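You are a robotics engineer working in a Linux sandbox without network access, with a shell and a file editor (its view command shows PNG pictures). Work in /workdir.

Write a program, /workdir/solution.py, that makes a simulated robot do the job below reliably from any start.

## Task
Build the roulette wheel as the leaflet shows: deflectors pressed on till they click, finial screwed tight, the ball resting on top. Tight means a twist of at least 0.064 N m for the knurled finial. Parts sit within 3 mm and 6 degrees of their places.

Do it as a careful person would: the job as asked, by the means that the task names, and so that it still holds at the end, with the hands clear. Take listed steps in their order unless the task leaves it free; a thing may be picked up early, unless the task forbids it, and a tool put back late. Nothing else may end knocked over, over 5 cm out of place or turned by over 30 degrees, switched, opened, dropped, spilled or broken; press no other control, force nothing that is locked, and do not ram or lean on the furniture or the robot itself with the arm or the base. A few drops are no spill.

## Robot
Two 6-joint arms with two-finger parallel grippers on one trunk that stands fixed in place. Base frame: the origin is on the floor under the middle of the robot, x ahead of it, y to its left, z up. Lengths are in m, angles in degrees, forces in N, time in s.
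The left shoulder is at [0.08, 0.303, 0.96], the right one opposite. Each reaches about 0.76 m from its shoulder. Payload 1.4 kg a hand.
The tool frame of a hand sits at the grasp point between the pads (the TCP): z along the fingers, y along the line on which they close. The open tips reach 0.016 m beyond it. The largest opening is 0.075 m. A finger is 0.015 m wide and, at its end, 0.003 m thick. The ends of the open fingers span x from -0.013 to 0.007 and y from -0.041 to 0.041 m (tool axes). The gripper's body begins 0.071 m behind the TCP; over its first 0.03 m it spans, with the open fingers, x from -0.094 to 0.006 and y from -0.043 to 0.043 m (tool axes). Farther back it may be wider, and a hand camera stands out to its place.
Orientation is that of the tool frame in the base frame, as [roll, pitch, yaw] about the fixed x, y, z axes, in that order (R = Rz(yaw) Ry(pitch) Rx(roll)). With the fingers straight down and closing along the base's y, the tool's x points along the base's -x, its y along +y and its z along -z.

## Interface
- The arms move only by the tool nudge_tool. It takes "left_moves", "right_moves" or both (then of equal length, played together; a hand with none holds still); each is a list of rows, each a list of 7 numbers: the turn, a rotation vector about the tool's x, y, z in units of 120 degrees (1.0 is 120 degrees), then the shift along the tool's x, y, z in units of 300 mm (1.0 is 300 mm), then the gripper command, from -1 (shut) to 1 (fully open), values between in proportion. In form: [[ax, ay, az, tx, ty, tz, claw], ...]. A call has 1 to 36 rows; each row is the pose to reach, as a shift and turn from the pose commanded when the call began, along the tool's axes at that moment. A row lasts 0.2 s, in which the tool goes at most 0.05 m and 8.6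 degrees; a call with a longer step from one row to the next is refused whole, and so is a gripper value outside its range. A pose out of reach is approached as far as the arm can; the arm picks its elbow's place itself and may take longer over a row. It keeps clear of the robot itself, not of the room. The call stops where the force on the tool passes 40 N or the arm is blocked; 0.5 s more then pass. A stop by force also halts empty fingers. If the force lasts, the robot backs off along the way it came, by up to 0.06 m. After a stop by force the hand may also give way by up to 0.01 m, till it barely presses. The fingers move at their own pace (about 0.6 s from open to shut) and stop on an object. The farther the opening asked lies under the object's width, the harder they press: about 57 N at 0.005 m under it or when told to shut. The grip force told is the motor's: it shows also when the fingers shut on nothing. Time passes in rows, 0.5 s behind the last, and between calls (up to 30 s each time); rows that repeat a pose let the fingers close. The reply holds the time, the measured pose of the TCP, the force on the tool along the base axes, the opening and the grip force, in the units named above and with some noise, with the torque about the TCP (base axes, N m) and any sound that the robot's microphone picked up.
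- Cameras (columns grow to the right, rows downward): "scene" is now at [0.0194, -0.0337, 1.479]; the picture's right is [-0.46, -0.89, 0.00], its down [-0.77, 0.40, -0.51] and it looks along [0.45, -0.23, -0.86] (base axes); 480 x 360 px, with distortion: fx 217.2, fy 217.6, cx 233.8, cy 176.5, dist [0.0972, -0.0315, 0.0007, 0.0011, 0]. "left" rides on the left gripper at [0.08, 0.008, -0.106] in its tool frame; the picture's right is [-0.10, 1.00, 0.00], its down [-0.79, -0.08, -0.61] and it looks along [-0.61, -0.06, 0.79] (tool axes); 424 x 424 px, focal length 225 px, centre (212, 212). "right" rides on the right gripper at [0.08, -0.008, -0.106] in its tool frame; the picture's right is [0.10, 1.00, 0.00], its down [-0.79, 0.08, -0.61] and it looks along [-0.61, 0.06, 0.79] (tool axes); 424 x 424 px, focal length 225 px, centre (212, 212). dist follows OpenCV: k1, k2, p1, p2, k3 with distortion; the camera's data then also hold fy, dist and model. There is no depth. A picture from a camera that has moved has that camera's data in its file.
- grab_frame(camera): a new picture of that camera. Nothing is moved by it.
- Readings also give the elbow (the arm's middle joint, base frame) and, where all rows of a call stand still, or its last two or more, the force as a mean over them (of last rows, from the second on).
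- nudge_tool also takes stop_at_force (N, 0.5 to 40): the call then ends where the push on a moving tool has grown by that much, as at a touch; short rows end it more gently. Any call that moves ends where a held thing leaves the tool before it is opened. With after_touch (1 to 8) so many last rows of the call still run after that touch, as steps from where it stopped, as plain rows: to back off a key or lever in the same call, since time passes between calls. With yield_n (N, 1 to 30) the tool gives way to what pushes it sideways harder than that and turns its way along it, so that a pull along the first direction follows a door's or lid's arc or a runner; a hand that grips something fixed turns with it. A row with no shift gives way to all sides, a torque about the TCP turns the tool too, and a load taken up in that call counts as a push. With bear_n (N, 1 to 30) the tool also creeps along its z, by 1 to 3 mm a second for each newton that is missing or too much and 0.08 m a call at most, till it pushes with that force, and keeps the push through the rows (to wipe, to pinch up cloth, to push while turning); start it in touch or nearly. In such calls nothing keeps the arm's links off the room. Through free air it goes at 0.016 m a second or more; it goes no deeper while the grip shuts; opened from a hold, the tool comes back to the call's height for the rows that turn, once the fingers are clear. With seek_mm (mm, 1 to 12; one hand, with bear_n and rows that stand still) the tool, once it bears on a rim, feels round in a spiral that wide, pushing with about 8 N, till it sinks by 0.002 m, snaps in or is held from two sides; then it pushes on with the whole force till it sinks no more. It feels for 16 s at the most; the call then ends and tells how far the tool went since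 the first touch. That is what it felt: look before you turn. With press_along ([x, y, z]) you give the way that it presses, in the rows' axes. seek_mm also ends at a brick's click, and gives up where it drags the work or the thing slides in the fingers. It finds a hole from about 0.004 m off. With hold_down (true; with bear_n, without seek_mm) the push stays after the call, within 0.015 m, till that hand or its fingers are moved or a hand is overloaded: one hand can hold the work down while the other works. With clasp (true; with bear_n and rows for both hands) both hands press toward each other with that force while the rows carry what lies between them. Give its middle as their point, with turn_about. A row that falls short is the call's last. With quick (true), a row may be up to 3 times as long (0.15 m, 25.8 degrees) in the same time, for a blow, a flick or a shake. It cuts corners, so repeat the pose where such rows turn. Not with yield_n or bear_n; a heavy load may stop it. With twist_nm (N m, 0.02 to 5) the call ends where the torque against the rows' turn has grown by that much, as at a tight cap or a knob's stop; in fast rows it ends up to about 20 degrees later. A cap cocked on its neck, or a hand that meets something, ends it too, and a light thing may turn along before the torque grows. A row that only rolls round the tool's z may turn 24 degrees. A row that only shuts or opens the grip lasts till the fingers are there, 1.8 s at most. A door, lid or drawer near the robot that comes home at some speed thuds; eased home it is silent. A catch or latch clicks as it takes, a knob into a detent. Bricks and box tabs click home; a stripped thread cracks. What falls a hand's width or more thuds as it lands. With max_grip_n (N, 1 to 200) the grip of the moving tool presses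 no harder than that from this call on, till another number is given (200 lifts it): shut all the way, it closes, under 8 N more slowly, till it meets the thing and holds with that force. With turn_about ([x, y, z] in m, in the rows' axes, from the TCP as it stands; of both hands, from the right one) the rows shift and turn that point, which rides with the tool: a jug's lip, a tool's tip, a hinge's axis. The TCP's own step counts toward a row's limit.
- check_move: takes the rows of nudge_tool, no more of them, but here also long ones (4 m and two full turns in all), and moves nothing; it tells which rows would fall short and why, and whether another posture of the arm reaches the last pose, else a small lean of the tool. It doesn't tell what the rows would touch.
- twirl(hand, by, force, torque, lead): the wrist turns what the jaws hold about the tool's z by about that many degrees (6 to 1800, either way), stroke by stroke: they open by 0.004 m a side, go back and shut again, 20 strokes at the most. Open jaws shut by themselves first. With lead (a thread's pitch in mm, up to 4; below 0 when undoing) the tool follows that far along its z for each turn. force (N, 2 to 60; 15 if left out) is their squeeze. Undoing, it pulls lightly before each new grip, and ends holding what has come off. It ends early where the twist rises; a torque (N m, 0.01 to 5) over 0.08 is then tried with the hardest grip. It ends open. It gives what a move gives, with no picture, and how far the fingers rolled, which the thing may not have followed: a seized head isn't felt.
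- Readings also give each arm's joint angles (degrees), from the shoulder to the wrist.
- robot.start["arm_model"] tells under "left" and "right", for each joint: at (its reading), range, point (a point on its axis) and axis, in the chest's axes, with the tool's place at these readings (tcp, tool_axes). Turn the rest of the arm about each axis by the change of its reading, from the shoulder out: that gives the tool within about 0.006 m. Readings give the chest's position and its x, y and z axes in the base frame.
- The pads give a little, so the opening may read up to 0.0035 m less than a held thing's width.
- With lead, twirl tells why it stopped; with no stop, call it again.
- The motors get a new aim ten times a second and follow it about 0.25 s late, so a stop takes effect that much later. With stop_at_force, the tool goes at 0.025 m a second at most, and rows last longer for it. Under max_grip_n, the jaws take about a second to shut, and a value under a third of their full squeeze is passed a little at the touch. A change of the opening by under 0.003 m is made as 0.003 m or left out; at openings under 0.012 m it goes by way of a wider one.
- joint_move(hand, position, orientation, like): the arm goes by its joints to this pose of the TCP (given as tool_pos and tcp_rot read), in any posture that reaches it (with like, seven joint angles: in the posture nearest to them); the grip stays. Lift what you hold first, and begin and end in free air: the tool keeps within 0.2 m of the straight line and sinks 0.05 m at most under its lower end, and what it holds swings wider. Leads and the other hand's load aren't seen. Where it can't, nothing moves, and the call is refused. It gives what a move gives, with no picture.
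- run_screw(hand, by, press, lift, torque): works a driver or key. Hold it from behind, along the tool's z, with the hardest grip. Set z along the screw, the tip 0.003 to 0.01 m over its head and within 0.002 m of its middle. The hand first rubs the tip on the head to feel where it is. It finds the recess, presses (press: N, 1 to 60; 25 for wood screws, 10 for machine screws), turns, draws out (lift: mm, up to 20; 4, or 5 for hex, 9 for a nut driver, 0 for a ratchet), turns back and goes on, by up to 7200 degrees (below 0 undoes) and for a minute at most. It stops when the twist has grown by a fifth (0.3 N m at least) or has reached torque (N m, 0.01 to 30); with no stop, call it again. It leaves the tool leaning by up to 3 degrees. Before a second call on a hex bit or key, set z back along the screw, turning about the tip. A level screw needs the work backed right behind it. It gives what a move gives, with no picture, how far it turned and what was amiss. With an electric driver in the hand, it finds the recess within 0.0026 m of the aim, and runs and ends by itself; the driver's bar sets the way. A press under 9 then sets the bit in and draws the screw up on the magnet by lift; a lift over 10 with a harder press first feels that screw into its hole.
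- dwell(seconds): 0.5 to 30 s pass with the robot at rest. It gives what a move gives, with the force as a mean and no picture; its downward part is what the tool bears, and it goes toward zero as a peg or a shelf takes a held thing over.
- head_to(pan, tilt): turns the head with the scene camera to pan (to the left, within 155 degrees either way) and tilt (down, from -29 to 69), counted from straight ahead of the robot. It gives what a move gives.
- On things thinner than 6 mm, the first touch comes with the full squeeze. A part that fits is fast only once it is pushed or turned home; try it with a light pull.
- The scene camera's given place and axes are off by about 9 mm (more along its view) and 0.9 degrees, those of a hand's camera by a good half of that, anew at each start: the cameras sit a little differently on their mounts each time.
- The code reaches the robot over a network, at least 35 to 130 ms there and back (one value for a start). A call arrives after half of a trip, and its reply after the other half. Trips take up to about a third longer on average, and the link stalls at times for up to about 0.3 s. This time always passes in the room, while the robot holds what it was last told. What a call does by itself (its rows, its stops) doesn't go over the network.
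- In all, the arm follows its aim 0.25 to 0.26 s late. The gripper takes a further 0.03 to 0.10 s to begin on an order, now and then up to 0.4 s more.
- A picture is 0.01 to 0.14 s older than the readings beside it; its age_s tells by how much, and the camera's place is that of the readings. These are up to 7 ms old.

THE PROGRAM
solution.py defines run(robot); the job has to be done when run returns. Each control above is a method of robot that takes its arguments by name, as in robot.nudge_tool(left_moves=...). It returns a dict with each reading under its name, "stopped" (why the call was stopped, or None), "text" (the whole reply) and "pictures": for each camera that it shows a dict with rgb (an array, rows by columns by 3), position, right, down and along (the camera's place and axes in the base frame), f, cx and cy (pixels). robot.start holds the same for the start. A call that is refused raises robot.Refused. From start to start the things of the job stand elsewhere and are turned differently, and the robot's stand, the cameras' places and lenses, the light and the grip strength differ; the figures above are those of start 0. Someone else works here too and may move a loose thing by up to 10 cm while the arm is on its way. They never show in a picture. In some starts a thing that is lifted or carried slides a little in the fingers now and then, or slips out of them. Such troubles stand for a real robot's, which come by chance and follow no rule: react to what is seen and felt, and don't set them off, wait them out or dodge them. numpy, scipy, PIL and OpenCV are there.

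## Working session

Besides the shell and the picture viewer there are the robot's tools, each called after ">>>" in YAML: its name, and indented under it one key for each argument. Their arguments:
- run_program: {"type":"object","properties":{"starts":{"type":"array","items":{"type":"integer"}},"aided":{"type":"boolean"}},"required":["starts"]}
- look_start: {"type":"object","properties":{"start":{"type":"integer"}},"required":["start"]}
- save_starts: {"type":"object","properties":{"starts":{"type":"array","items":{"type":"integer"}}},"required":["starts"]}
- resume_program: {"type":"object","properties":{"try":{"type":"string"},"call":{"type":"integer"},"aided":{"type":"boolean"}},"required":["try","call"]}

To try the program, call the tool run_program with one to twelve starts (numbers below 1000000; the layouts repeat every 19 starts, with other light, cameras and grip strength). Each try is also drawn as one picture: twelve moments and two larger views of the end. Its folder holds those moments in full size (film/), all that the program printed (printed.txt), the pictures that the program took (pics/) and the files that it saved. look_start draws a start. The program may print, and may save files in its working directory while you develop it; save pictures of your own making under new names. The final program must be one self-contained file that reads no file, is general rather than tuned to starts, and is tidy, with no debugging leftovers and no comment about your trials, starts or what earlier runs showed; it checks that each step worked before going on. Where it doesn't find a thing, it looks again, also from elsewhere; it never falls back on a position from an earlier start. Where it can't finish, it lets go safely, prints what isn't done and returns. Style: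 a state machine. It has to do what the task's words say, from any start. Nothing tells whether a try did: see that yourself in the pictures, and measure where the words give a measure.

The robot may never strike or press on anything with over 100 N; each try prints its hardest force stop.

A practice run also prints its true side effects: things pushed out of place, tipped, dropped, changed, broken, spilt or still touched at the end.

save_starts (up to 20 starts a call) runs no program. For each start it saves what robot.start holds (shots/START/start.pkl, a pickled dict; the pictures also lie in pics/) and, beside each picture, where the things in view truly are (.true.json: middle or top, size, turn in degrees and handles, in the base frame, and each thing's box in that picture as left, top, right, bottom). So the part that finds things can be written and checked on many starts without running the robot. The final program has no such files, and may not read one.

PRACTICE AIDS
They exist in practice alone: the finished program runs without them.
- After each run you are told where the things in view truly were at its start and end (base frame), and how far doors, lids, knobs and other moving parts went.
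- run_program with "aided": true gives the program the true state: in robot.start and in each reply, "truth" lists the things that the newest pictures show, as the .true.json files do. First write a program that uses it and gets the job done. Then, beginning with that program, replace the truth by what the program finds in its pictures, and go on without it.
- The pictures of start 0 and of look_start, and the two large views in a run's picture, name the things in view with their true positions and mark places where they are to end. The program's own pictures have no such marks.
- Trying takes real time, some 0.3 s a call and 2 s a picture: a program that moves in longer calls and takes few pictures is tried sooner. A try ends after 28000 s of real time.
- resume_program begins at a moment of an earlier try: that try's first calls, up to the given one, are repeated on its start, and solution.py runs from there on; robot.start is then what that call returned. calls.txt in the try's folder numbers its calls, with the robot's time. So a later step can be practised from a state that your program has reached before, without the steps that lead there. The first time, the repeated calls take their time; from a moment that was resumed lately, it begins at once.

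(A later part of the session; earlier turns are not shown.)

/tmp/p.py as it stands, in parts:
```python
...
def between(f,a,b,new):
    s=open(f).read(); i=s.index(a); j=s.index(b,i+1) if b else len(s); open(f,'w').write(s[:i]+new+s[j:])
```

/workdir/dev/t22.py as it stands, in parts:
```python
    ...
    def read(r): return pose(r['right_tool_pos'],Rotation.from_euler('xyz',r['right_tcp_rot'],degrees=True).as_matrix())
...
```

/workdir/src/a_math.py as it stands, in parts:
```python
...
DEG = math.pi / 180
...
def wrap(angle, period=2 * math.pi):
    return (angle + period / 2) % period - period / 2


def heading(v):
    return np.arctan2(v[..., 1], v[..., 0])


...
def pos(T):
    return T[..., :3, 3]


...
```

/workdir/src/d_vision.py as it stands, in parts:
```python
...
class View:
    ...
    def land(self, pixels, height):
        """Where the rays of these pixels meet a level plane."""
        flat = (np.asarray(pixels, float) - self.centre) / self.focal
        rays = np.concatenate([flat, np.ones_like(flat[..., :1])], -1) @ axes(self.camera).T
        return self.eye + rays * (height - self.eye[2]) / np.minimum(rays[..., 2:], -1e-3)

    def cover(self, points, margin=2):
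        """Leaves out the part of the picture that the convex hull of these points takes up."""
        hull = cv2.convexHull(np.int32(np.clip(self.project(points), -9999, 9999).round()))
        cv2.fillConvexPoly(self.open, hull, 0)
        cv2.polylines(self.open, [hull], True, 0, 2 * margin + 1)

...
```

```bash
cd /workdir && cat src/k_fitting.py src/z_machine.py
```

```text
# -------------------------------------------------------------------------------------- fitting

class Fitter(Handler):
    """Fits the held part into the bowl.  Heights count from the part's goal."""
    TWIST, TWIST_GRIP, THREAD, THREAD_PITCH, MOST_STROKES = 0.11, 16, 6 * MM, 1 * MM, 50
    AIMS = np.array(5 * [(0, 0)] + [(1.5, 0), (-1.5, 0), (0, 1.5), (0, -1.5), (3, 0), (-3, 0)]) * MM
    SUNK = 3.3 * MM

    def hand_at(self, carry, height, aside=0.0):
        return pose(height * UP + aside) @ self.bowl.pose @ carry.goal @ inv(carry.part.place)

    def offset(self, carry):
        return pos(carry.part.pose) - pos(self.bowl.pose @ carry.goal)

    def look(self, carry):
        """Where the part is from its goal, by sight."""
        self.check_grip(carry.arm)
        view = carry.arm.view()
        self.see_held(view)
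        self.check_bowl(view)
        return self.offset(carry)

    def align(self, carry, height, within):
        self.look(carry)
        carry.arm.settle(self.hand_at(carry, height), within)
        trace('aligned', height / MM, gap(carry.arm.pose, self.hand_at(carry, height)) / spread(MM, DEG))

    def approach(self, carry):
        kind = carry.part.kind
        self.travel(carry.arm, self.hand_at(carry, max(SPINDLE_TOP, kind.gate) + 0.025 - kind.seat))
        self.align(carry, kind.gate - kind.seat + 0.012, 1.2 * MM)

    def lower(self, carry, height, aside=0.0, **options):
        """Lowers the part, which the soft arm does gently; gives the height at which it then is."""
        carry.arm.line(self.hand_at(carry, height, aside), touching=True, **options)
        trace('lower', height / MM, self.offset(carry) / MM, carry.arm.force, carry.arm.sounds, carry.arm.reply['stopped'])
        return self.offset(carry)[2]

    def wriggle(self, carry, height):
        """Lowers the part slowly, in small circles, so that it finds its way over an edge."""
        arm, u = carry.arm, np.arange(1, 31) / 30
        circles = 2 * MM * np.minimum(u / 0.2, (1 - u) / 0.15).clip(0, 1)[:, None] * level(u * 8 * math.pi)
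        step = gap(arm.command_for(self.hand_at(carry, height)), arm.command)
        path = moved(arm.command, np.outer(u, step))
        arm.send(pose(pos(path) + circles, axes(path)), touching=True)
        trace('wriggle', height / MM, self.offset(carry) / MM, arm.force)
        return self.offset(carry)[2]

    def centre(self, carry, height):
        """Feels where a ring lies in the hand, from how far it can go each way round the spindle's thin end."""
        arm, part, ends = carry.arm, carry.part, []
        arm.settle(self.hand_at(carry, height))
        for way in level(QUARTERS[[0, 2, 1, 3]]):
            self.lower(carry, height, 7 * MM * way)
            ends.append(self.offset(carry) * [1, 1, 0])
        trace('centre', np.mean(ends, 0) / MM)
        shift = pose(-np.mean(ends, 0) @ axes(arm.pose))
        part.place, part.gripped = shift @ part.place, shift @ part.gripped

    def twist(self, carry, height):
        """Presses the part down with a twist, for a close fit binds at some turns.  The wheel and cross go back."""
        arm, part, goal = carry.arm, carry.part, carry.goal
        carry.goal = max(goal @ upright((0, 0, 0), np.array([15, -15]) * DEG),
                         key=lambda T: arm.reaches(self.bowl.pose @ raised(T, height) @ inv(part.place)))
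        reached = self.lower(carry, height)
        if part.kind.copies < 36:
            carry.goal = goal
            reached = self.lower(carry, height)
        return reached

    def dabs(self, carry):
        """Dabs the part onto its peg or spindle till it holds fast; yields how far it sank and missed the aim.

        The camera cannot tell how far off the part is, but where it rests on the top, that is known.
        """
        arm, part, gate = carry.arm, carry.part, carry.part.kind.gate - carry.part.kind.seat
        self.approach(carry)
        self.look(carry)
        for count, (along, across) in enumerate(self.AIMS):
            aim = along * unit(np.cross(arm.pose[:3, 1], -UP)) + across * arm.pose[:3, 1]
            arm.dab(self.hand_at(carry, gate, aim))
            sunk = gate - self.look(carry)[2]
            trace('dab', count, self.offset(carry) / MM, aim / MM, arm.force)
            if sunk < (0 if count else self.SUNK):
                ray = pos(part.place) - pos(arm.mount)
                shift = pose(ray * sunk / (arm.pose[2, :3] @ ray))
                part.place, part.gripped = shift @ part.place, shift @ part.gripped
            trace('rests', self.offset(carry) / MM)
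            yield sunk, norm((self.offset(carry) - aim)[:2])
            down = self.offset(carry)[2] < gate - self.SUNK
            self.lower(carry, gate + 5 * MM, self.offset(carry) * [1, 1, 0])
            if down and arm.force[2] < -3.5:
                return
        raise Trouble(f'the {part.name} did not go on')

    def is_threaded(self, carry):
        offset = self.offset(carry)
        return norm(offset[:2]) < 5 * MM and offset[2] < carry.part.kind.gate - carry.part.kind.seat

    def engage(self, carry):
        """Gets the part onto the spindle."""
        for sunk, _ in self.dabs(carry):
            if sunk > self.SUNK:
                return

    def withdraw(self, carry, gap=4 * MM):
        arm = carry.arm
        arm.rise(0, touching=True)
        if arm.held:
            self.release(arm, gap)
        arm.rise(max(SPINDLE_TOP + TABLE + TIP + 0.015 - arm.pose[2, 3], 0.035))

    def press(self, carry):
        """Presses a deflector down harder and harder; tells whether it clicked."""
        aside = self.offset(carry) * [1, 1, 0]
        for force in (8, 14, 22):
            self.lower(carry, 0, aside, push=-force * UP)
            carry.fast = 'snap' in carry.arm.sounds or 'click' in carry.arm.sounds
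            if carry.fast:
                break
        return carry.fast

    def press_on(self, carry):
        """Presses a deflector onto its peg till it clicks, or holds against a light pull."""
        carry.arm.sounds = ''
        if not any((miss < 2 * MM or sunk > self.SUNK) and self.press(carry) for sunk, miss in self.dabs(carry)):
            self.press(carry)
        self.withdraw(carry, 3 * MM)

    def slide_down(self, carry):
        """Takes a ring over the spindle's shoulder and on as far as the hand can go."""
        kind = carry.part.kind
        shoulder, height, sticks = SHOULDER - kind.seat, self.offset(carry)[2], 0
        for _ in range(20):
            if height > shoulder - 7 * MM:
                if sticks % 3:
                    self.centre(carry, shoulder + 3 * MM)
                else:
                    self.look(carry)
                carry.arm.settle(self.hand_at(carry, shoulder + 5 * MM), 0.5 * MM)
                height = self.wriggle(carry, shoulder - 7 * MM)
            target = max(height - 0.015, kind.drop - 4 * MM)
            height = self.lower(carry, target)
            if height > max(target + 5 * MM, kind.drop + 2 * MM):
                sticks += 1
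                if kind.copies == 36 or height < shoulder - 7 * MM:
                    height = self.twist(carry, target - min(sticks - 1, 4) * 2 * MM)
            if height < kind.drop + 2 * MM:
                return
            if sticks > 6:
                break
        raise Trouble(f'the {kind.name} sticks on the spindle')

    def slide_on(self, carry):
        """A part on the spindle may hold on to the bowl, so it is always let go before the hand lifts."""
        if self.is_threaded(carry):
            self.twist(carry, self.offset(carry)[2])
        else:
            self.engage(carry)
        try:
            self.slide_down(carry)
        finally:
            self.withdraw(carry)

    def stroke_ends(self, carry):
        """How far the hand can swing about the spindle, anticlockwise and clockwise."""
        arm, angles = carry.arm, np.arange(-200, 201, 5) * DEG
        hands = self.bowl.pose @ upright((0, 0, 0), angles) @ carry.goal @ inv(carry.part.place)
        barred = angles[(arm.reaches(hands) < 8 * DEG) | (self.room(hands, 0.036, self.things()) < 3 * MM)]
        return (min(barred[barred > 0].min(initial=4) - 5 * DEG, 100 * DEG),
                max(barred[barred < 0].max(initial=-4) + 5 * DEG, -100 * DEG))

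    def swing_round(self, carry, start, end, height, **options):
        """Swings the hand about the spindle; gives the angle at which it then is."""
        arm, first = carry.arm, self.hand_at(carry, 0)

        def commands(u):
            turns = upright((0, 0, 0), start + u * (end - start))
            hands = raised(self.bowl.pose @ turns @ inv(self.bowl.pose) @ first, height)
            return arm.chain.forward(arm.joints_for(hands) + arm.sag)

        arm.send(arm.eased(commands), **options)
        return heading((inv(self.bowl.pose) @ arm.pose @ inv(first) @ self.bowl.pose)[:, 0])

    def tighten(self, carry):
        """Turns the finial stroke by stroke, till it takes the twist twice running."""
        arm, (back, forth) = carry.arm, self.stroke_ends(carry)
        trace('ends', back / DEG, forth / DEG)
        angle, height, stops = 0.0, min(self.offset(carry)[2], self.THREAD), 0
        for _ in range(self.MOST_STROKES):
            reached = self.swing_round(carry, angle, forth, height - 3 * MM, touching=True, twist_nm=self.TWIST)
            height = max(height - self.THREAD_PITCH * (angle - reached) / (2 * math.pi), 0)
            stops = stops + 1 if arm.reply['stopped'] else 0
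            trace('stroke', angle / DEG, reached / DEG, height / MM, self.offset(carry) / MM, arm.force, arm.reply[arm.side + '_ft_torque'], bool(arm.reply['stopped']))
            carry.fast = stops > 1 and angle - reached < 20 * DEG
            if carry.fast:
                return
            arm.set_opening(carry.part.kind.width + 9 * MM)
            angle = self.swing_round(carry, reached, back, height)
            arm.settle(self.bowl.pose @ upright((0, 0, 0), angle) @ inv(self.bowl.pose) @ self.hand_at(carry, height),
                       1.2 * MM)
            arm.set_opening(0, max_grip_n=self.TWIST_GRIP)
            if arm.opening < carry.part.kind.width - 6 * MM:
                break
        raise Trouble('the finial did not get tight')

    def screw_on(self, carry):
        if not self.is_threaded(carry):
            self.engage(carry)
        try:
            self.tighten(carry)
        finally:
            self.withdraw(carry)

    def lay_on(self, carry):
        """Lays the ball into the finial's cup."""
        self.approach(carry)
        self.align(carry, 4 * MM, 0.5 * MM)
        self.align(carry, 4 * MM, 0.5 * MM)
        self.lower(carry, -3 * MM)
        self.withdraw(carry, 5 * MM)

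    def seen_height(self, view, part, goal):
        """How far above its goal a view shows a part, on the goal's axis, and how well."""
        self.check_bowl(view)
        shifts, best = grid(steps(MM, 0.5 * MM), steps(MM, 0.5 * MM), steps(4 * MM, 0.5 * MM)), (0.0, 0.0)
        for height in np.arange(0, part.kind.gate - part.kind.seat + 8 * MM, 8 * MM):
            T = raised(self.bowl.pose @ goal, height)
            edges = view.outline(part.shape, T, self.things(part))
            scores = view.score_shifts(edges, T, shifts, 0.7) * min(len(edges) / 25, 1)
            best = max(best, (scores.max(), height + shifts[scores.argmax(), 2]))
        trace('height', part.name, best[0], best[1] / MM)
        return best[::-1]

    def is_home(self, carry):
        """Looks whether a part sits at its seat, or has dropped beyond the fingers; if not, notes where it is."""
        arm, part, target = carry.arm, carry.part, pos(self.bowl.pose @ carry.seat)
        for turn in (None, 40 * DEG, -40 * DEG):
            view = arm.view() if turn is None else self.look_at(
                arm, target, 0.15 + SPINDLE_TOP - part.kind.seat, yaw=heading(target - arm.chain.base) + turn)
            height, score = self.seen_height(view, part, carry.seat)
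            shows, place = score > (0.7 if part.name == 'ball' else 0.35), raised(carry.seat, height)
            twist = wheel_turn(view, self.bowl.pose @ place) if part.name == 'wheel' else 0.0
            low = height < max(4.2 * MM, part.kind.drop - 4 * MM) and abs(twist) < 3.5 * DEG
            home = shows or carry.fast if part.name == 'deflector' else shows and low
            if home:
                break
        part.place, part.inspected = carry.seat if home else place @ upright((0, 0, 0), twist), True
        if not (shows or home):
            self.lose(part)
        return home and (carry.fast or part.name != 'finial')


# ---------------------------------------------------------------------------- the state machine

State = Enum('State', 'START FIND_BOWL SURVEY CHOOSE SEARCH INSPECT PICK SET_DOWN FIT VERIFY RECOVER FINISH END')


class Builder(Fitter):
    """Each state is the method of its name, and gives the next state."""
    ORDER = 'spacer', 'bearing', 'wheel', 'cone', 'turret', 'cross', 'collar', 'finial', 'ball'
    MOST_TROUBLES, MOST_CARRIES = 8, 12

    def __init__(self, robot):
        super().__init__(robot)
        pegs = [('deflector', PEG_RADIUS * level(angle)) for angle in QUARTERS]
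        self.todo = [(KINDS[name], pose(place + KINDS[name].seat * UP))
                     for name, place in pegs + [(name, 0) for name in self.ORDER]]
        self.fitted = []
        self.carry = None
        self.troubles = self.carries = self.searches = 0

    def run(self):
        state = State.START
        while state is not State.END:
            trace('STATE', state.name, len(self.todo), self.arms[0].reply['clock'])
            try:
                state = getattr(self, 'on_' + state.name.lower())()
            except (Trouble, self.robot.Refused) as trouble:
                print(f'{state.name}: {trouble}')
                self.troubles += 1
                state = State.END if state is State.FINISH else State.RECOVER
        print('Not done: ' + ', '.join(kind.name for kind, _ in self.todo) if self.todo else 'The wheel is built.')

    def on_start(self):
        self.park()
        return State.FIND_BOWL

    def on_find_bowl(self):
        self.find_bowl()
        return State.CHOOSE

    def on_survey(self):
        self.look_for_parts(pos(self.bowl.pose), 0.56, 0.33 if self.searches else 0.46)
        return State.CHOOSE

    def seats(self, kind):
        return [seat for other, seat in self.todo if other is kind]

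    def options(self, kind):
        """Carries in their order of rank: to lay flat what leans, for the next step, to clear its way."""
        for arm in self.arms:
            if arm.held:
                if arm.held.kind is kind and self.bowl_found and self.troubles < (6 if kind.name == 'ball' else 2):
                    yield self.plan([arm.held], self.seats(kind))
                yield self.plan([arm.held], [])
                raise Trouble(f'no place for the {arm.held.name}')
        for part in self.loose():
            if part in self.suspects:
                yield Carry(np.inf, part)
        for part in self.loose():
            if part.askew:
                yield self.plan([part], self.seats(part.kind))
        wanted = [part for part in self.things(self.bowl, self.leaflet, *self.fitted) if part.kind is kind]
        if wanted:
            yield self.plan(wanted, self.seats(kind))
        for part in wanted:
            if not part.inspected:
                yield Carry(np.inf, part)
        for other in self.in_the_way(wanted):
            yield self.plan([other], [])

    def on_choose(self):
        if not self.todo or self.carries > self.MOST_CARRIES:
            return State.FINISH
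        holding = any(arm.held for arm in self.arms)
        if not self.bowl_found and not (holding and self.troubles > 1):
            return State.FIND_BOWL
        if self.border is None:
            return State.SURVEY
        if self.carry and self.carry.part.carrier is self.bowl and not self.carry.part.inspected:
            return State.VERIFY
        if self.leads and not holding:
            return State.SEARCH
        self.carry = carry = next((carry for carry in self.options(self.todo[0][0]) if carry.part), None)
        if carry is None:
            return State.SEARCH
        trace('carry', carry.part.name, carry.cost, carry.arm and carry.arm.side, carry.arm and (carry.part.kind.pitch[carry.grasp[1]] / DEG), 'seat' if carry.seat is not None else 'table', None if carry.goal is None else pos(carry.goal))
        if carry.part.carrier in self.arms:
            return State.SET_DOWN if carry.seat is None else State.FIT
        return State.PICK if carry.part.inspected else State.INSPECT

    def on_search(self):
        """Looks for missing parts where they may have got to, or else everywhere."""
        if self.leads:
            place = self.leads.pop()
            if any(part.place is None for part in self.parts):
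                self.look_for_parts(place, 0.15, 0.36)
            return State.CHOOSE
        self.searches += 1
        if self.searches > 1:
            self.mistaken.clear()
        return State.SURVEY if self.searches < 4 else State.FINISH

    def on_inspect(self):
        part = self.carry.part
        self.suspects = [other for other in self.suspects if other is not part]
        part.inspected = len(part.tried) < 4 and self.inspect(part)
        if not part.inspected:
            print(f'The {part.name} is not where it seemed to be.')
            self.mistaken.setdefault(part.kind, []).append(pos(part.pose))
            self.lose(part)
        return State.CHOOSE

    def on_pick(self):
        self.carries += 1
        self.pick(self.carry)
        return State.SET_DOWN if self.carry.seat is None else State.FIT

    def on_set_down(self):
        self.set_down(self.carry)
        return State.CHOOSE

    def on_fit(self):
        way = {'deflector': self.press_on, 'finial': self.screw_on, 'ball': self.lay_on}
        way.get(self.carry.part.name, self.slide_on)(self.carry)
        return State.VERIFY

    def on_verify(self):
        if not self.is_home(self.carry):
            raise Trouble(f'the {self.carry.part.name} is not at its seat')
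        self.fitted.append(self.carry.part)
        self.todo = [step for step in self.todo if step[1] is not self.carry.seat]
        self.troubles = self.carries = self.searches = 0
        return State.CHOOSE

    def on_recover(self):
        if self.troubles > self.MOST_TROUBLES:
            return State.FINISH
        if self.working:
            self.working.rise(max(TABLE + SPINDLE_TOP + 0.05 - self.working.pose[2, 3], 0))
        return State.CHOOSE

    def on_finish(self):
        for arm in self.arms:
            carry = arm.held and self.plan([arm.held], [])
            if carry and carry.part:
                self.set_down(carry)
        self.use(None)
        return State.END


def run(robot):
    Builder(robot).run()
```

```bash
cd /workdir && python3 - <<'E'
exec(open('dev/p.py').read())
between('src/h_handling.py', "            eyes = pos(self.bowl.pose @ seat @ kind.grasps", "        if part.name == 'finial':", """            behind_spindle = abs(wrap(heading(pos(seat @ kind.grasps @ arm.mount)) - heading(pos(seat)))) > 155 * DEG
            costs += 2 * (behind_spindle & (kind.pitch > 20 * DEG))
""")
E
cat dev/p.py; sed -n 68,84p src/h_handling.py; grep -n "land" src/*.py dev/*.py | head
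```

```text
import re
def sub(f,a,b,n=1):
    s=open(f).read(); assert s.count(a)>=1,(f,a[:60]); assert n==0 or s.count(a)==1,('many',a[:60]); open(f,'w').write(s.replace(a,b))
def between(f,a,b,new):
    s=open(f).read(); i=s.index(a); j=s.index(b,i+1) if b else len(s); open(f,'w').write(s[:i]+new+s[j:])
        costs = np.full(part.kind.grasps.shape[:2], np.inf)
        if part.carrier is arm:
            costs[part.grasp] = 0
        elif part.carrier not in self.arms and set(self.lying_on(part)) <= set(without):
            costs = self.grasp_costs(arm, part, part.pose, without=without)
            for line in part.tried:
                costs += 2 * ((part.pose @ part.kind.grasps)[..., :3, 1] @ line) ** 6
        return costs

    def seat_costs(self, arm, part, seat):
        kind = part.kind
        costs = 2 * self.grasp_costs(arm, part, self.bowl.pose @ raised(seat, kind.drop),
                                     SPINDLE_TOP + 0.025 - kind.seat - kind.drop, 4 * MM)
        costs += 6 * np.maximum(kind.pitch - 30 * DEG, 0)
        if part.name == 'deflector':
            behind_spindle = abs(wrap(heading(pos(seat @ kind.grasps @ arm.mount)) - heading(pos(seat)))) > 155 * DEG
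            costs += 2 * (behind_spindle & (kind.pitch > 20 * DEG))
src/d_vision.py:32:    def land(self, pixels, height):
```

```bash
cd /workdir && python3 - <<'E'
exec(open('dev/p.py').read())
between('src/d_vision.py', "    def land(self", "    def cover(self", "")
E
./mk.sh dbg && python3 dev/names.py; cat dev/dbg.py dev/sm.py dev/lg.sh dev/only_defl.py mk.sh; cat layouts.txt | head -40
```

```text
2266 solution.py
long 581
long 1696

import pickle, time, traceback
np.set_printoptions(linewidth=200,suppress=True,precision=2)
class Rec:
    def __init__(s,robot): s.r=robot; s.start=robot.start; s.Refused=robot.Refused; s.log=[]; s.pics=0; s.marks=[]
    def __getattr__(s,name):
        def call(**kw):
            try: rep=getattr(s.r,name)(**kw)
            except s.Refused as e: s.log.append((name,kw,{'refused':str(e)},None)); raise
            if name!='grab_frame': rep={k:v for k,v in rep.items() if k!='pictures'}
            s.log.append((name,kw,rep,None))
            if name=='grab_frame': rep['pictures'][kw['camera']]['call']=len(s.log)
            if rep.get('heard'): print('   HEARD',rep['heard'],'call',len(s.log))
            if rep.get('stopped'): print('   STOPPED',str(rep['stopped'])[:80],'call',len(s.log))
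            return rep
        return call
_print=print
_LOG=open('log.txt','w')
def print(*a): _print(*a,file=_LOG,flush=True)
def show_truth(robot,name):
    T=[r for n,kw,r,_ in robot.log if n=='grab_frame'][-1].get('truth') or []; bw=[t for t in T if 'bowl' in t['name']]
    for t in T:
        if name in t['name'] and bw and norm(np.subtract(t['centre'],bw[0]['centre'])[:2])<0.15:
            B=upright([*bw[0]['centre'][:2],TABLE],bw[0]['yaw']*DEG); print('  TRUTH',t['name'],(np.array(t['centre'])-pos(B))@axes(B)*1e3,'yaw',t['yaw']-bw[0]['yaw'],'tilt',t['tilt'])
_verify=Builder.on_verify
def _v(self):
    name=self.carry.part.name
    try: return _verify(self)
    finally: show_truth(self.robot,name)
Builder.on_verify=_v
_accept=Bench.accept
def _a(self,view,thing,found,*a,**k):
    ROBOT.marks.append((view.call,thing.name,view.camera,thing.pose,found.pose,found.score)); global _CALL; _CALL=view.call
    r=_accept(self,view,thing,found,*a,**k); _CALL=None; return r
Bench.accept=_a; _CALL=None
_held=Bench.see_held
def _h(self,view,*a,**k):
    p=view.arm.held; T=p.pose; r=_held(self,view,*a,**k); ROBOT.marks.append((view.call,p.name,view.camera,T,p.pose,0.0)); return r
Bench.see_held=_h
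_init=HandView.__init__
def _i(self,arm,picture): _init(self,arm,picture); self.call=picture.get('call',0)
HandView.__init__=_i
def trace(*items):
    if items[0]=='STATE': items+=('cpu',int(time.process_time()))
    print(*[f'{x:.2f}' if isinstance(x,float) else x for x in items],f'#{_CALL or len(ROBOT.log)}')
def run(robot):
    global ROBOT,B
    ROBOT=Rec(robot); B=Builder(ROBOT)
    try: B.run()
    except Exception: print(traceback.format_exc()); _print(traceback.format_exc()[-400:])
    _print('left',[k.name for k,_ in B.todo],'cpu',int(time.process_time()))
    pickle.dump((robot.start,ROBOT.log,ROBOT.marks),open('log.pkl','wb'))
"""sm.py runprefix: compact summary of each run's log"""
import sys,glob,re,os
for d in sorted(glob.glob(f'/workdir/runs/{sys.argv[1]}*'),key=lambda d:(d.split('/')[-1][:3],int(d.split('start')[-1]))):
    if not os.path.exists(d+'/log.txt'): continue
    L=open(d+'/log.txt').read().split('\n'); out=[]; dabs=0; carry=''
    for l in L:
        w=l.split()
        if not w: continue
        if w[0]=='carry': carry=f"{w[1][:4]}{'' if len(w)<6 else '/'+w[3][0]+w[4].split('.')[0]}"
        elif w[0]=='dab': dabs+=1
        elif w[0]=='STATE':
            if dabs: out[-1]+=f'x{dabs}'; dabs=0
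            if w[1]=='FIT': out.append(carry)
            elif w[1]=='SET_DOWN': out.append('('+carry+')')
            elif w[1] in('SEARCH','SURVEY','FIND_BOWL'): out.append(w[1][:4]+w[-1])
        elif w[0] in ('STOPPED','Traceback') or w[0].endswith(':') or w[0] in('The','No','Not'): out.append('<'+l.strip()[:90]+'>')
        elif w[0]=='HEARD' and 'snap' not in l and 'click' not in l: out.append('<'+l.strip()[:50]+'>')
    print(os.path.basename(d),' '.join(out))
#!/bin/bash
# lg.sh start from to [regex]
d=$(ls -d /workdir/runs/*start$1 | tail -1); [ -d /workdir/runs/$1 ] && d=/workdir/runs/$1
awk -v a=$2 -v b=$3 '{n=split($0,x,"#"); if (n>1) k=x[n]+0; if (k>=a && k<=b) print}' $d/log.txt | grep -E "${4:-.}" | sed -E 's/ +/ /g; s/\[ /[/g' | cut -c1-${W:-150}
_choose=Builder.on_choose
Builder.on_choose=lambda self: State.END if len(self.todo)<=9 else _choose(self)
#!/bin/bash
# usage: mk.sh [dev files...]   builds solution.py
cd /workdir
cat src/[a-z]_*.py > solution.py
for f in "$@"; do cat dev/$f.py >> solution.py; done
python3 -m py_compile solution.py && wc -l solution.py
--- 0 [-27.3, 59.6] [0.3164, 0.3472, 0.9707] [0.1586, -0.5402, 1.0134] [0.0, -0.0, 0.9599]
  roulette bowl        [0.434, -0.383, 0.797] [0.278, 0.278, 0.124] yaw -90.0 tilt 0 
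  white spacer         [0.35, -0.636, 0.741] [0.022, 0.022, 0.012] yaw 166.0 tilt 0 
  ball bearing         [0.315, -0.682, 0.74] [0.03, 0.03, 0.01] yaw -172.0 tilt 0 
  numbered wheel       [0.505, -0.65, 0.752] [0.17, 0.17, 0.034] yaw -94.0 tilt 0 
  wooden cone          [0.319, -0.162, 0.749] [0.098, 0.098, 0.028] yaw -94.0 tilt 0 
  brass turret         [0.41, -0.05, 0.747] [0.036, 0.036, 0.025] yaw 104.0 tilt 0 
  cross handle         [0.44, -0.15, 0.74] [0.071, 0.071, 0.011] yaw 177.0 tilt 0 
  red collar           [0.562, -0.026, 0.738] [0.02, 0.02, 0.007] yaw -53.0 tilt 0 
  roulette ball        [0.35, -0.57, 0.753] [0.016, 0.016, 0.016] yaw -119.0 tilt 0 
  knurled finial       [0.581, -0.119, 0.747] [0.026, 0.026, 0.024] yaw -111.0 tilt 0 
  diamond deflector    [0.468, -0.038, 0.74] [0.025, 0.012, 0.01] yaw 63.0 tilt 0 
  diamond deflector    [0.504, 0.044, 0.74] [0.025, 0.012, 0.01] yaw 151.0 tilt 0 
  ball stand           [0.35, -0.57, 0.741] [0.032, 0.032, 0.012] yaw -119.0 tilt 0 
  brown chip carrier   [0.556, 0.67, 0.87] [0.166, 0.11, 0.271] yaw -60.0 tilt 0 {'handles': [[0.556, 0.67, 1.0]]}
--- 1 [-33.4, 50.5] [0.3171, 0.3484, 0.9717] [0.2485, -0.3834, 0.9726] [-0.0001, 0.0, 0.96]
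  roulette bowl        [0.393, -0.383, 0.797] [0.278, 0.278, 0.124] yaw -93.0 tilt 0 
  white spacer         [0.325, -0.644, 0.741] [0.022, 0.022, 0.012] yaw -124.0 tilt 0 
  numbered wheel       [0.45, -0.681, 0.752] [0.17, 0.17, 0.034] yaw -89.0 tilt 0 
  wooden cone          [0.556, -0.096, 0.755] [0.098, 0.098, 0.028] yaw 133.0 tilt 7 
  brass turret         [0.492, 0.017, 0.747] [0.036, 0.036, 0.025] yaw -102.0 tilt 0 
  cross handle         [0.532, -0.16, 0.741] [0.071, 0.071, 0.011] yaw -102.0 tilt 0 
  red collar           [0.507, 0.053, 0.738] [0.02, 0.02, 0.007] yaw 150.0 tilt 0 
  roulette ball        [0.262, -0.577, 0.753] [0.016, 0.016, 0.016] yaw -104.0 tilt 0 
  knurled finial       [0.385, -0.049, 0.747] [0.026, 0.026, 0.024] yaw -178.0 tilt 0 
  diamond deflector    [0.459, -0.181, 0.74] [0.025, 0.012, 0.01] yaw -84.0 tilt 0 
  diamond deflector    [0.411, -0.189, 0.74] [0.025, 0.012, 0.01] yaw -124.0 tilt 0 
  diamond deflector    [0.393, 0.051, 0.74] [0.025, 0.012, 0.01] yaw 53.0 tilt 0 
  diamond deflector    [0.374, -0.143, 0.74] [0.025, 0.012, 0.01] yaw 102.0 tilt 0 
  ball stand           [0.262, -0.577, 0.741] [0.032, 0.032, 0.012] yaw -104.0 tilt 0 
  price card           [0.528, 0.625, 0.96] [0.07, 0.032, 0.04] yaw -62.0 tilt 0 
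  brown chip carrier   [0.506, 0.67, 0.87] [0.166, 0.11, 0.271] yaw -60.0 tilt 0 {'handles': [[0.506, 0.67, 1.0]]}
--- 2 [8.7, 60.0] [0.2934, 0.2641, 1.0299] [0.2944, -0.413, 0.9707] [0.0001, -0.0, 0.9599]
  roulette bowl        [0.535, 0.002, 0.797] [0.278, 0.278, 0.124] yaw -45.0 tilt 0 
  white spacer         [0.703, -0.256, 0.741] [0.022, 0.022, 0.012] yaw 141.0 tilt 0 
  ball bearing         [0.602, -0.245, 0.74] [0.03, 0.03, 0.01] yaw 100.0 tilt 0 
  numbered wheel       [0.789, -0.128, 0.752] [0.17, 0.17, 0.034] yaw -52.0 tilt 0 
  wooden cone          [0.316, 0.107, 0.749] [0.098, 0.098, 0.028] yaw -19.0 tilt 0 
  brass turret         [0.508, 0.237, 0.747] [0.036, 0.036, 0.025] yaw -134.0 tilt 0 
  cross handle         [0.447, 0.208, 0.74] [0.071, 0.071, 0.011] yaw -48.0 tilt 0 
```

>>> run_program:
  starts: [39,44,45,51]
  aided: true

```text
start 39: the program ran to its end; ended at 1031 s after 650 calls; force stops 0; side effects: none; picture: runs/044_start39/film.png
truly, at the start (base frame, m): roulette bowl middle [0.393, -0.383, 0.797], turned -93.0 degrees; white spacer middle [0.325, -0.644, 0.741], turned -124.0 degrees; numbered wheel middle [0.45, -0.681, 0.752], turned -89.0 degrees; wooden cone middle [0.556, -0.096, 0.755], turned 133.0 degrees; brass turret middle [0.492, 0.017, 0.747], turned -102.0 degrees; cross handle middle [0.532, -0.16, 0.741], turned -102.0 degrees; red collar middle [0.507, 0.053, 0.738], turned 150.0 degrees; roulette ball middle [0.262, -0.577, 0.753], turned -104.0 degrees; knurled finial middle [0.385, -0.049, 0.747], turned -178.0 degrees; diamond deflector middle [0.459, -0.181, 0.74], turned -84.0 degrees; diamond deflector middle [0.411, -0.189, 0.74], turned -124.0 degrees; diamond deflector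 middle [0.393, 0.051, 0.74], turned 53.0 degrees; diamond deflector middle [0.374, -0.143, 0.74], turned 102.0 degrees; price card middle [0.528, 0.625, 0.96], turned -62.0 degrees; ball stand middle [0.262, -0.577, 0.741], turned -104.0 degrees; brown chip carrier middle [0.506, 0.67, 0.87], turned -60.0 degrees
truly, at the end (base frame, m): roulette bowl middle [0.392, -0.383, 0.797], turned -92.0 degrees; numbered wheel middle [0.392, -0.383, 0.782], turned -92.0 degrees; wooden cone middle [0.392, -0.383, 0.789], turned -28.0 degrees; brass turret middle [0.392, -0.383, 0.816], turned -174.0 degrees; cross handle middle [0.392, -0.383, 0.834], turned -93.0 degrees; red collar middle [0.393, -0.383, 0.843], turned 45.0 degrees; roulette ball middle [0.392, -0.383, 0.878], turned -107.0 degrees; knurled finial middle [0.392, -0.383, 0.86], turned 133.0 degrees; diamond deflector middle [0.289, -0.378, 0.79], turned 88.0 degrees; diamond deflector middle [0.397, -0.279, 0.79], turned -92.0 degrees; diamond deflector middle [0.496, -0.387, 0.79], turned -93.0 degrees; diamond deflector middle [0.388, -0.487, 0.79], turned -93.0 degrees; ball stand middle [0.262, -0.577, 0.741], turned -104.0 degrees; price card middle [0.528, 0.625, 0.96], turned -62.0 degrees
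left [] cpu 111

start 44: the program ran to its end; ended at 2343 s after 1327 calls; force stops 0; side effects: none; picture: runs/044_start44/film.png
truly, at the start (base frame, m): roulette bowl middle [0.499, 0.032, 0.797], turned -45.0 degrees; white spacer middle [0.548, -0.156, 0.741], turned -107.0 degrees; ball bearing middle [0.607, -0.228, 0.74], turned 77.0 degrees; numbered wheel middle [0.738, -0.074, 0.752], turned -43.0 degrees; wooden cone middle [0.317, 0.171, 0.749], turned 38.0 degrees; brass turret middle [0.245, 0.106, 0.747], turned 91.0 degrees; cross handle middle [0.441, 0.262, 0.74], turned -38.0 degrees; red collar middle [0.39, 0.315, 0.738], turned 74.0 degrees; diamond deflector middle [0.312, 0.377, 0.74], turned 73.0 degrees; diamond deflector middle [0.542, 0.225, 0.74], turned 100.0 degrees; diamond deflector middle [0.238, 0.391, 0.74], turned 163.0 degrees; diamond deflector middle [0.27, 0.288, 0.74], turned -15.0 degrees
truly, at the end (base frame, m): roulette bowl middle [0.498, 0.032, 0.797], turned -45.0 degrees; numbered wheel middle [0.498, 0.032, 0.782], turned -44.0 degrees; wooden cone middle [0.499, 0.031, 0.789], turned 81.0 degrees; brass turret middle [0.498, 0.032, 0.816], turned 146.0 degrees; cross handle middle [0.498, 0.031, 0.834], turned -44.0 degrees; knurled finial middle [0.498, 0.032, 0.86], turned 67.0 degrees
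left ['ball'] cpu 187

start 45: the program ran to its end; ended at 1558 s after 1000 calls; force stops 0; side effects: none; picture: runs/044_start45/film.png
truly, at the start (base frame, m): roulette bowl middle [0.554, 0.011, 0.797], turned -48.0 degrees; white spacer middle [0.586, -0.201, 0.741], turned 129.0 degrees; ball bearing middle [0.623, -0.265, 0.74], turned -68.0 degrees; numbered wheel middle [0.762, -0.201, 0.752], turned 44.0 degrees; wooden cone middle [0.345, 0.119, 0.749], turned -50.0 degrees; brass turret middle [0.316, 0.285, 0.747], turned 176.0 degrees; cross handle middle [0.422, 0.381, 0.74], turned -166.0 degrees; red collar middle [0.436, 0.214, 0.738], turned -38.0 degrees; knurled finial middle [0.377, 0.226, 0.747], turned -60.0 degrees; diamond deflector middle [0.464, 0.265, 0.74], turned 52.0 degrees; diamond deflector middle [0.407, 0.263, 0.74], turned 94.0 degrees; diamond deflector middle [0.482, 0.193, 0.74], turned 155.0 degrees; diamond deflector middle [0.439, 0.153, 0.74], turned 161.0 degrees
truly, at the end (base frame, m): roulette bowl middle [0.554, 0.011, 0.797], turned -47.0 degrees; ball bearing middle [0.554, 0.01, 0.76], turned -63.0 degrees; numbered wheel middle [0.736, -0.185, 0.752], turned 50.0 degrees; wooden cone middle [0.345, 0.119, 0.749], turned -50.0 degrees; brass turret middle [0.316, 0.285, 0.747], turned 176.0 degrees; cross handle middle [0.422, 0.381, 0.74], turned -166.0 degrees; red collar middle [0.436, 0.214, 0.738], turned -38.0 degrees; knurled finial middle [0.377, 0.226, 0.747], turned -60.0 degrees; diamond deflector middle [0.477, -0.06, 0.79], turned 132.0 degrees; diamond deflector middle [0.624, -0.066, 0.79], turned 133.0 degrees
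left ['wheel', 'cone', 'turret', 'cross', 'collar', 'finial', 'ball'] cpu 161

start 51: the program ran to its end; ended at 1522 s after 954 calls; force stops 0; side effects: none; picture: runs/044_start51/film.png
truly, at the start (base frame, m): roulette bowl middle [0.554, -0.002, 0.797], turned -45.0 degrees; white spacer middle [0.663, -0.283, 0.741], turned 37.0 degrees; ball bearing middle [0.678, -0.217, 0.74], turned 46.0 degrees; numbered wheel middle [0.772, -0.138, 0.752], turned -45.0 degrees; wooden cone middle [0.339, 0.088, 0.749], turned -36.0 degrees; brass turret middle [0.283, 0.238, 0.747], turned -116.0 degrees; cross handle middle [0.451, 0.195, 0.74], turned 25.0 degrees; red collar middle [0.418, 0.337, 0.738], turned 91.0 degrees; knurled finial middle [0.516, 0.245, 0.747], turned -133.0 degrees; diamond deflector middle [0.478, 0.359, 0.74], turned 92.0 degrees; diamond deflector middle [0.351, 0.257, 0.74], turned 126.0 degrees; diamond deflector middle [0.393, 0.276, 0.74], turned 142.0 degrees; diamond deflector middle [0.308, 0.29, 0.74], turned 68.0 degrees; roulette leaflet middle [0.742, 0.238, 0.868], turned -36.0 degrees
truly, at the end (base frame, m): roulette bowl middle [0.554, -0.002, 0.797], turned -45.0 degrees; numbered wheel middle [0.553, -0.002, 0.782], turned -44.0 degrees; wooden cone middle [0.554, -0.002, 0.789], turned -81.0 degrees; brass turret middle [0.554, -0.002, 0.816], turned -178.0 degrees; cross handle middle [0.554, -0.002, 0.834], turned -45.0 degrees; red collar middle [0.554, -0.002, 0.843], turned 84.0 degrees; knurled finial middle [0.554, -0.002, 0.86], turned -155.0 degrees; diamond deflector middle [0.627, 0.072, 0.79], turned 135.0 degrees; diamond deflector middle [0.627, -0.075, 0.79],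 turned -45.0 degrees
left [] cpu 128
```

```bash
cd /workdir && python3 dev/sm.py 044
```

```text
044_start39 FIND#4 SURV#14 (cone/r21) SEAR#92 defl/r1x1 defl/r5x1 defl/r1x2 defl/r9x1 spac/r5x1 bear/r5x1 whee/r21x1 cone/r1x1 turr/r17x1 cros/r9x1 coll/r25x1 fini/r1 <STOPPED stopped in row 6 (right hand): the torque grew by the amount asked; the commande c> <STOPPED stopped in row 23 (right hand): the torque grew by the amount asked; the command c> <STOPPED stopped in row 3 (right hand): the torque grew by the amount asked; the commande c>x2 ball/r1 <The wheel is built.>
044_start44 FIND#4 SURV#14 <No close look at a possible deflector: the left arm was stopped: out of reach> defl/l9x2 (defl/l-11) defl/l17x1 (defl/l9) <SET_DOWN: the deflector did not get down to the table> (defl/l9) defl/l29x1 SEAR#251 SURV#251 defl/l41x3 spac/r25x1 bear/r25x1 whee/r53 <FIT: something is in the way of the right hand>x1 <VERIFY: the wheel is not at its seat> whee/l21 cone/l21 <STOPPED stopped in row 5 (left hand): the held thing left the tool; the commanded pose i c> <FIT: the left arm was stopped: stopped in row 5 (left hand): the held thing left the tool;> cone/l21 <FIT: the cone slipped out of the fingers> SEAR#643 SEAR#643 SURV#643 cone/l21x3 turr/l21x1 cros/l21 <FIT: the cross sticks on the spindle>x2 coll/l21x1 fini/l25 <STOPPED stopped in row 22 (left hand): the torque grew by the amount asked; the commande c> <STOPPED stopped in row 6 (left hand): the torque grew by the amount asked; the commanded c> <STOPPED stopped in row 3 (left hand): the torque grew by the amount asked; the commanded c>x5 ball/r25 <VERIFY: the ball is not at its seat> SEAR#1145 SEAR#1145 SURV#1145 SEAR#1198 SURV#1198 SEAR#1264 SURV#1264 SEAR#1326 <Not done: ball>
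044_start45 FIND#4 SURV#14 <SURVEY: the right arm was stopped: out of reach> SURV#44 defl/l17x1 defl/l29x3 SEAR#187 SURV#187 defl/l41x3 defl/r49 <STOPPED stopped in row 8 (right hand): the arm was blocked; the commanded pose is now th c> <STOPPED stopped in row 21 (right hand): the arm was blocked (hand on something outside); c> <FIT: something is in the way of the right hand>x3 defl/r49 <STOPPED stopped in row 8 (right hand): the arm was blocked; the commanded pose is now th c> <STOPPED stopped in row 19 (right hand): the arm was blocked (hand on something outside); c> <STOPPED stopped in row 8 (right hand): the arm was blocked; the commanded pose is now th c> <STOPPED stopped in row 19 (right hand): the arm was blocked (hand on something outside); c> <STOPPED stopped in row 8 (right hand): the arm was blocked; the commanded pose is now th c> <STOPPED stopped in row 19 (right hand): the arm was blocked (hand on something outside); c> <STOPPED stopped in row 8 (right hand): the arm was blocked; the commanded pose is now th c> <STOPPED stopped in row 18 (right hand): the arm was blocked (hand on something outside); c> <STOPPED stopped in row 8 (right hand): the arm was blocked (hand on something outside);  c> <STOPPED stopped in row 18 (right hand): the arm was blocked (hand on something outside); c> <STOPPED stopped in row 8 (right hand): the arm was blocked (hand on something outside);  c> <STOPPED stopped in row 18 (right hand): the arm was blocked (hand on something outside); c> <STOPPED stopped in row 8 (right hand): the arm was blocked; the commanded pose is now th c> <STOPPED stopped in row 19 (right hand): the arm was blocked (hand on something outside); c> <STOPPED stopped in row 9 (right hand): the arm was blocked; the commanded pose is now th c> <STOPPED stopped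 in row 8 (right hand): the arm was blocked (hand on something outside);  c> <STOPPED stopped in row 18 (right hand): the arm was blocked (hand on something outside); c> <STOPPED stopped in row 8 (right hand): the arm was blocked; the commanded pose is now th c> <STOPPED stopped in row 18 (right hand): the arm was blocked (hand on something outside); c> <STOPPED stopped in row 8 (right hand): the arm was blocked (hand on something outside);  c> <STOPPED stopped in row 18 (right hand): the arm was blocked (hand on something outside); c> <FIT: the deflector did not go on>x11 (defl/r49) defl/r41x1 <STOPPED stopped in row 7 (right hand): the held thing left the tool; the commanded pose  c> <PICK: the spacer slipped out of the fingers> SEAR#566 spac/r33x1 bear/r33x3 (whee/r57) (ball/r29) (whee/r57) <STOPPED stopped in row 7 (right hand): the held thing left the tool; the commanded pose  c> <PICK: the wheel slipped out of the fingers> SEAR#770 (whee/r53) (whee/r61) (whee/r57) (whee/r57) (whee/r53) (whee/r53) (whee/r57) <STOPPED stopped in row 5 (right hand): the held thing left the tool; the commanded pose  c> <SET_DOWN: the wheel slipped out of the fingers> SEAR#939 (whee/r61) <STOPPED stopped in row 5 (right hand): the held thing left the tool; the commanded pose  c> <SET_DOWN: the wheel slipped out of the fingers> SEAR#971 (whee/r61) <Not done: wheel, cone, turret, cross, collar, finial, ball>
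044_start51 FIND#4 SURV#14 defl/l13x1 defl/l29x1 defl/l37x3 defl/r45x1 spac/r33x1 bear/r33x3 (ball/r29) (ball/r25) (whee/r61) whee/r49x1 <VERIFY: the wheel is not at its seat> whee/l33 cone/r33x1 turr/r33x1 cros/l33x1 coll/l33x1 fini/l33 <FIT: something is in the way of the left hand>x3 <VERIFY: the finial is not at its seat> fini/r33 <STOPPED stopped in row 14 (right hand): the torque grew by the amount asked; the command c> <STOPPED stopped in row 2 (right hand): the torque grew by the amount asked; the commande c> ball/r33 <The wheel is built.>
```

```bash
cd /workdir && grep -nE "STATE|carry|:" runs/044_start44/log.txt | grep -vE "STATE (CHOOSE|PICK|INSPECT)" | cut -c1-130 | head -90
```

```text
1:STATE START 13 0.00 cpu 0 #0
2:STATE FIND_BOWL 13 4.20 cpu 0 #4
8:STATE SURVEY 13 4.20 cpu 2 #14
142:No close look at a possible deflector: the left arm was stopped: out of reach
149:carry deflector 1.33 left 9.00 seat [-0.1   0.    0.05] #88
155:carry deflector 1.33 left 9.00 seat [-0.1   0.    0.05] #91
165:STATE FIT 13 247.90 cpu 51 #102
182:STATE VERIFY 13 247.90 cpu 52 #130
187:carry deflector 3.98 left -11.00 table [0.42 0.27 0.73] #131
193:carry deflector 4.05 left -11.00 table [0.33 0.36 0.73] #133
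203:STATE SET_DOWN 12 247.90 cpu 55 #148
207:carry deflector 2.11 left 17.00 seat [-0.   -0.1   0.05] #157
212:carry deflector 2.11 left 17.00 seat [-0.   -0.1   0.05] #159
222:STATE FIT 12 247.90 cpu 58 #171
234:STATE VERIFY 12 247.90 cpu 58 #188
239:carry deflector 5.50 left 9.00 table [0.48 0.27 0.73] #189
245:carry deflector 5.50 left 9.00 table [0.45 0.22 0.73] #191
255:STATE SET_DOWN 11 247.90 cpu 61 #202
258:SET_DOWN: the deflector did not get down to the table
259:STATE RECOVER 11 247.90 cpu 62 #208
261:carry deflector 4.23 left 9.00 table [0.48 0.31 0.73] #209
262:STATE SET_DOWN 11 247.90 cpu 62 #209
266:carry deflector 2.68 left 29.00 seat [0.   0.1  0.05] #217
271:carry deflector 2.68 left 29.00 seat [0.   0.1  0.05] #219
281:STATE FIT 11 247.90 cpu 64 #230
293:STATE VERIFY 11 247.90 cpu 65 #250
298:STATE SEARCH 10 247.90 cpu 65 #251
299:STATE SURVEY 10 247.90 cpu 65 #251
384:carry deflector 6.06 left 41.00 seat [0.1  0.   0.05] #316
388:carry deflector 6.04 left 41.00 seat [0.1  0.   0.05] #318
398:STATE FIT 10 628.20 cpu 96 #330
420:STATE VERIFY 10 628.20 cpu 97 #364
425:carry spacer 1.33 right 25.00 seat [0.   0.   0.01] #365
432:carry spacer 1.33 right 25.00 seat [0.   0.   0.01] #368
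442:STATE FIT 9 737.90 cpu 100 #383
460:STATE VERIFY 9 778.00 cpu 102 #415
465:carry bearing 1.48 right 25.00 seat [0.   0.   0.02] #416
470:carry ball inf None None table None #419
475:carry bearing 1.49 right 25.00 seat [0.   0.   0.02] #421
485:STATE FIT 8 803.60 cpu 105 #439
503:STATE VERIFY 8 839.20 cpu 107 #465
508:carry wheel 6.51 right 53.00 seat [0.   0.   0.03] #466
512:carry wheel 6.51 right 53.00 seat [0.   0.   0.03] #469
522:STATE FIT 7 861.90 cpu 110 #486
571:FIT: something is in the way of the right hand
572:STATE RECOVER 7 1004.00 cpu 113 #597
574:STATE VERIFY 7 1004.80 cpu 113 #598
582:VERIFY: the wheel is not at its seat
583:STATE RECOVER 7 1013.40 cpu 114 #604
585:carry wheel 2.56 left 21.00 seat [0.   0.   0.03] #605
595:STATE FIT 7 1022.90 cpu 117 #618
599:STATE VERIFY 7 1022.90 cpu 117 #624
604:carry cone 1.24 left 21.00 seat [0.   0.   0.04] #625
611:carry cone 1.24 left 21.00 seat [0.   0.   0.04] #628
621:STATE FIT 6 1022.90 cpu 121 #639
622:   STOPPED stopped in row 5 (left hand): the held thing left the tool; the commanded pose i call 640
623:FIT: the left arm was stopped: stopped in row 5 (left hand): the held thing left the tool; the commanded pose is now the measu
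624:STATE RECOVER 6 1022.90 cpu 122 #640
626:carry cone 0.78 left 21.00 seat [0.   0.   0.04] #641
627:STATE FIT 6 1022.90 cpu 122 #641
628:FIT: the cone slipped out of the fingers
629:STATE RECOVER 6 1022.90 cpu 122 #642
631:STATE SEARCH 6 1022.90 cpu 122 #643
633:STATE SEARCH 6 1022.90 cpu 122 #643
634:STATE SURVEY 6 1022.90 cpu 122 #643
713:carry cone 1.24 left 21.00 seat [0.   0.   0.04] #713
720:carry cone 1.24 left 21.00 seat [0.   0.   0.04] #715
730:STATE FIT 6 1248.80 cpu 138 #727
752:STATE VERIFY 6 1248.80 cpu 140 #767
757:carry turret 1.60 left 21.00 seat [0.   0.   0.07] #768
762:carry turret 1.60 left 21.00 seat [0.   0.   0.07] #771
772:STATE FIT 5 1248.80 cpu 143 #783
788:STATE VERIFY 5 1248.80 cpu 144 #809
793:carry cross 1.84 left 21.00 seat [0.   0.   0.09] #810
799:carry cross 1.84 left 21.00 seat [0.   0.   0.09] #813
809:STATE FIT 4 1248.80 cpu 146 #826
857:FIT: the cross sticks on the spindle
858:STATE RECOVER 4 1248.80 cpu 149 #906
860:STATE VERIFY 4 1248.80 cpu 149 #907
865:carry collar 1.66 left 21.00 seat [0.  0.  0.1] #908
870:carry collar 1.66 left 21.00 seat [0.  0.  0.1] #910
880:STATE FIT 3 1248.80 cpu 152 #921
894:STATE VERIFY 3 1248.80 cpu 153 #947
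899:carry finial 3.11 left 25.00 seat [0.   0.   0.11] #948
903:carry finial 3.11 left 25.00 seat [0.   0.   0.11] #951
913:STATE FIT 2 1248.80 cpu 156 #963
958:   STOPPED stopped in row 22 (left hand): the torque grew by the amount asked; the commande call 1085
960:   STOPPED stopped in row 6 (left hand): the torque grew by the amount asked; the commanded call 1093
962:   STOPPED stopped in row 3 (left hand): the torque grew by the amount asked; the commanded call 1098
964:STATE VERIFY 2 1248.80 cpu 160 #1101
```

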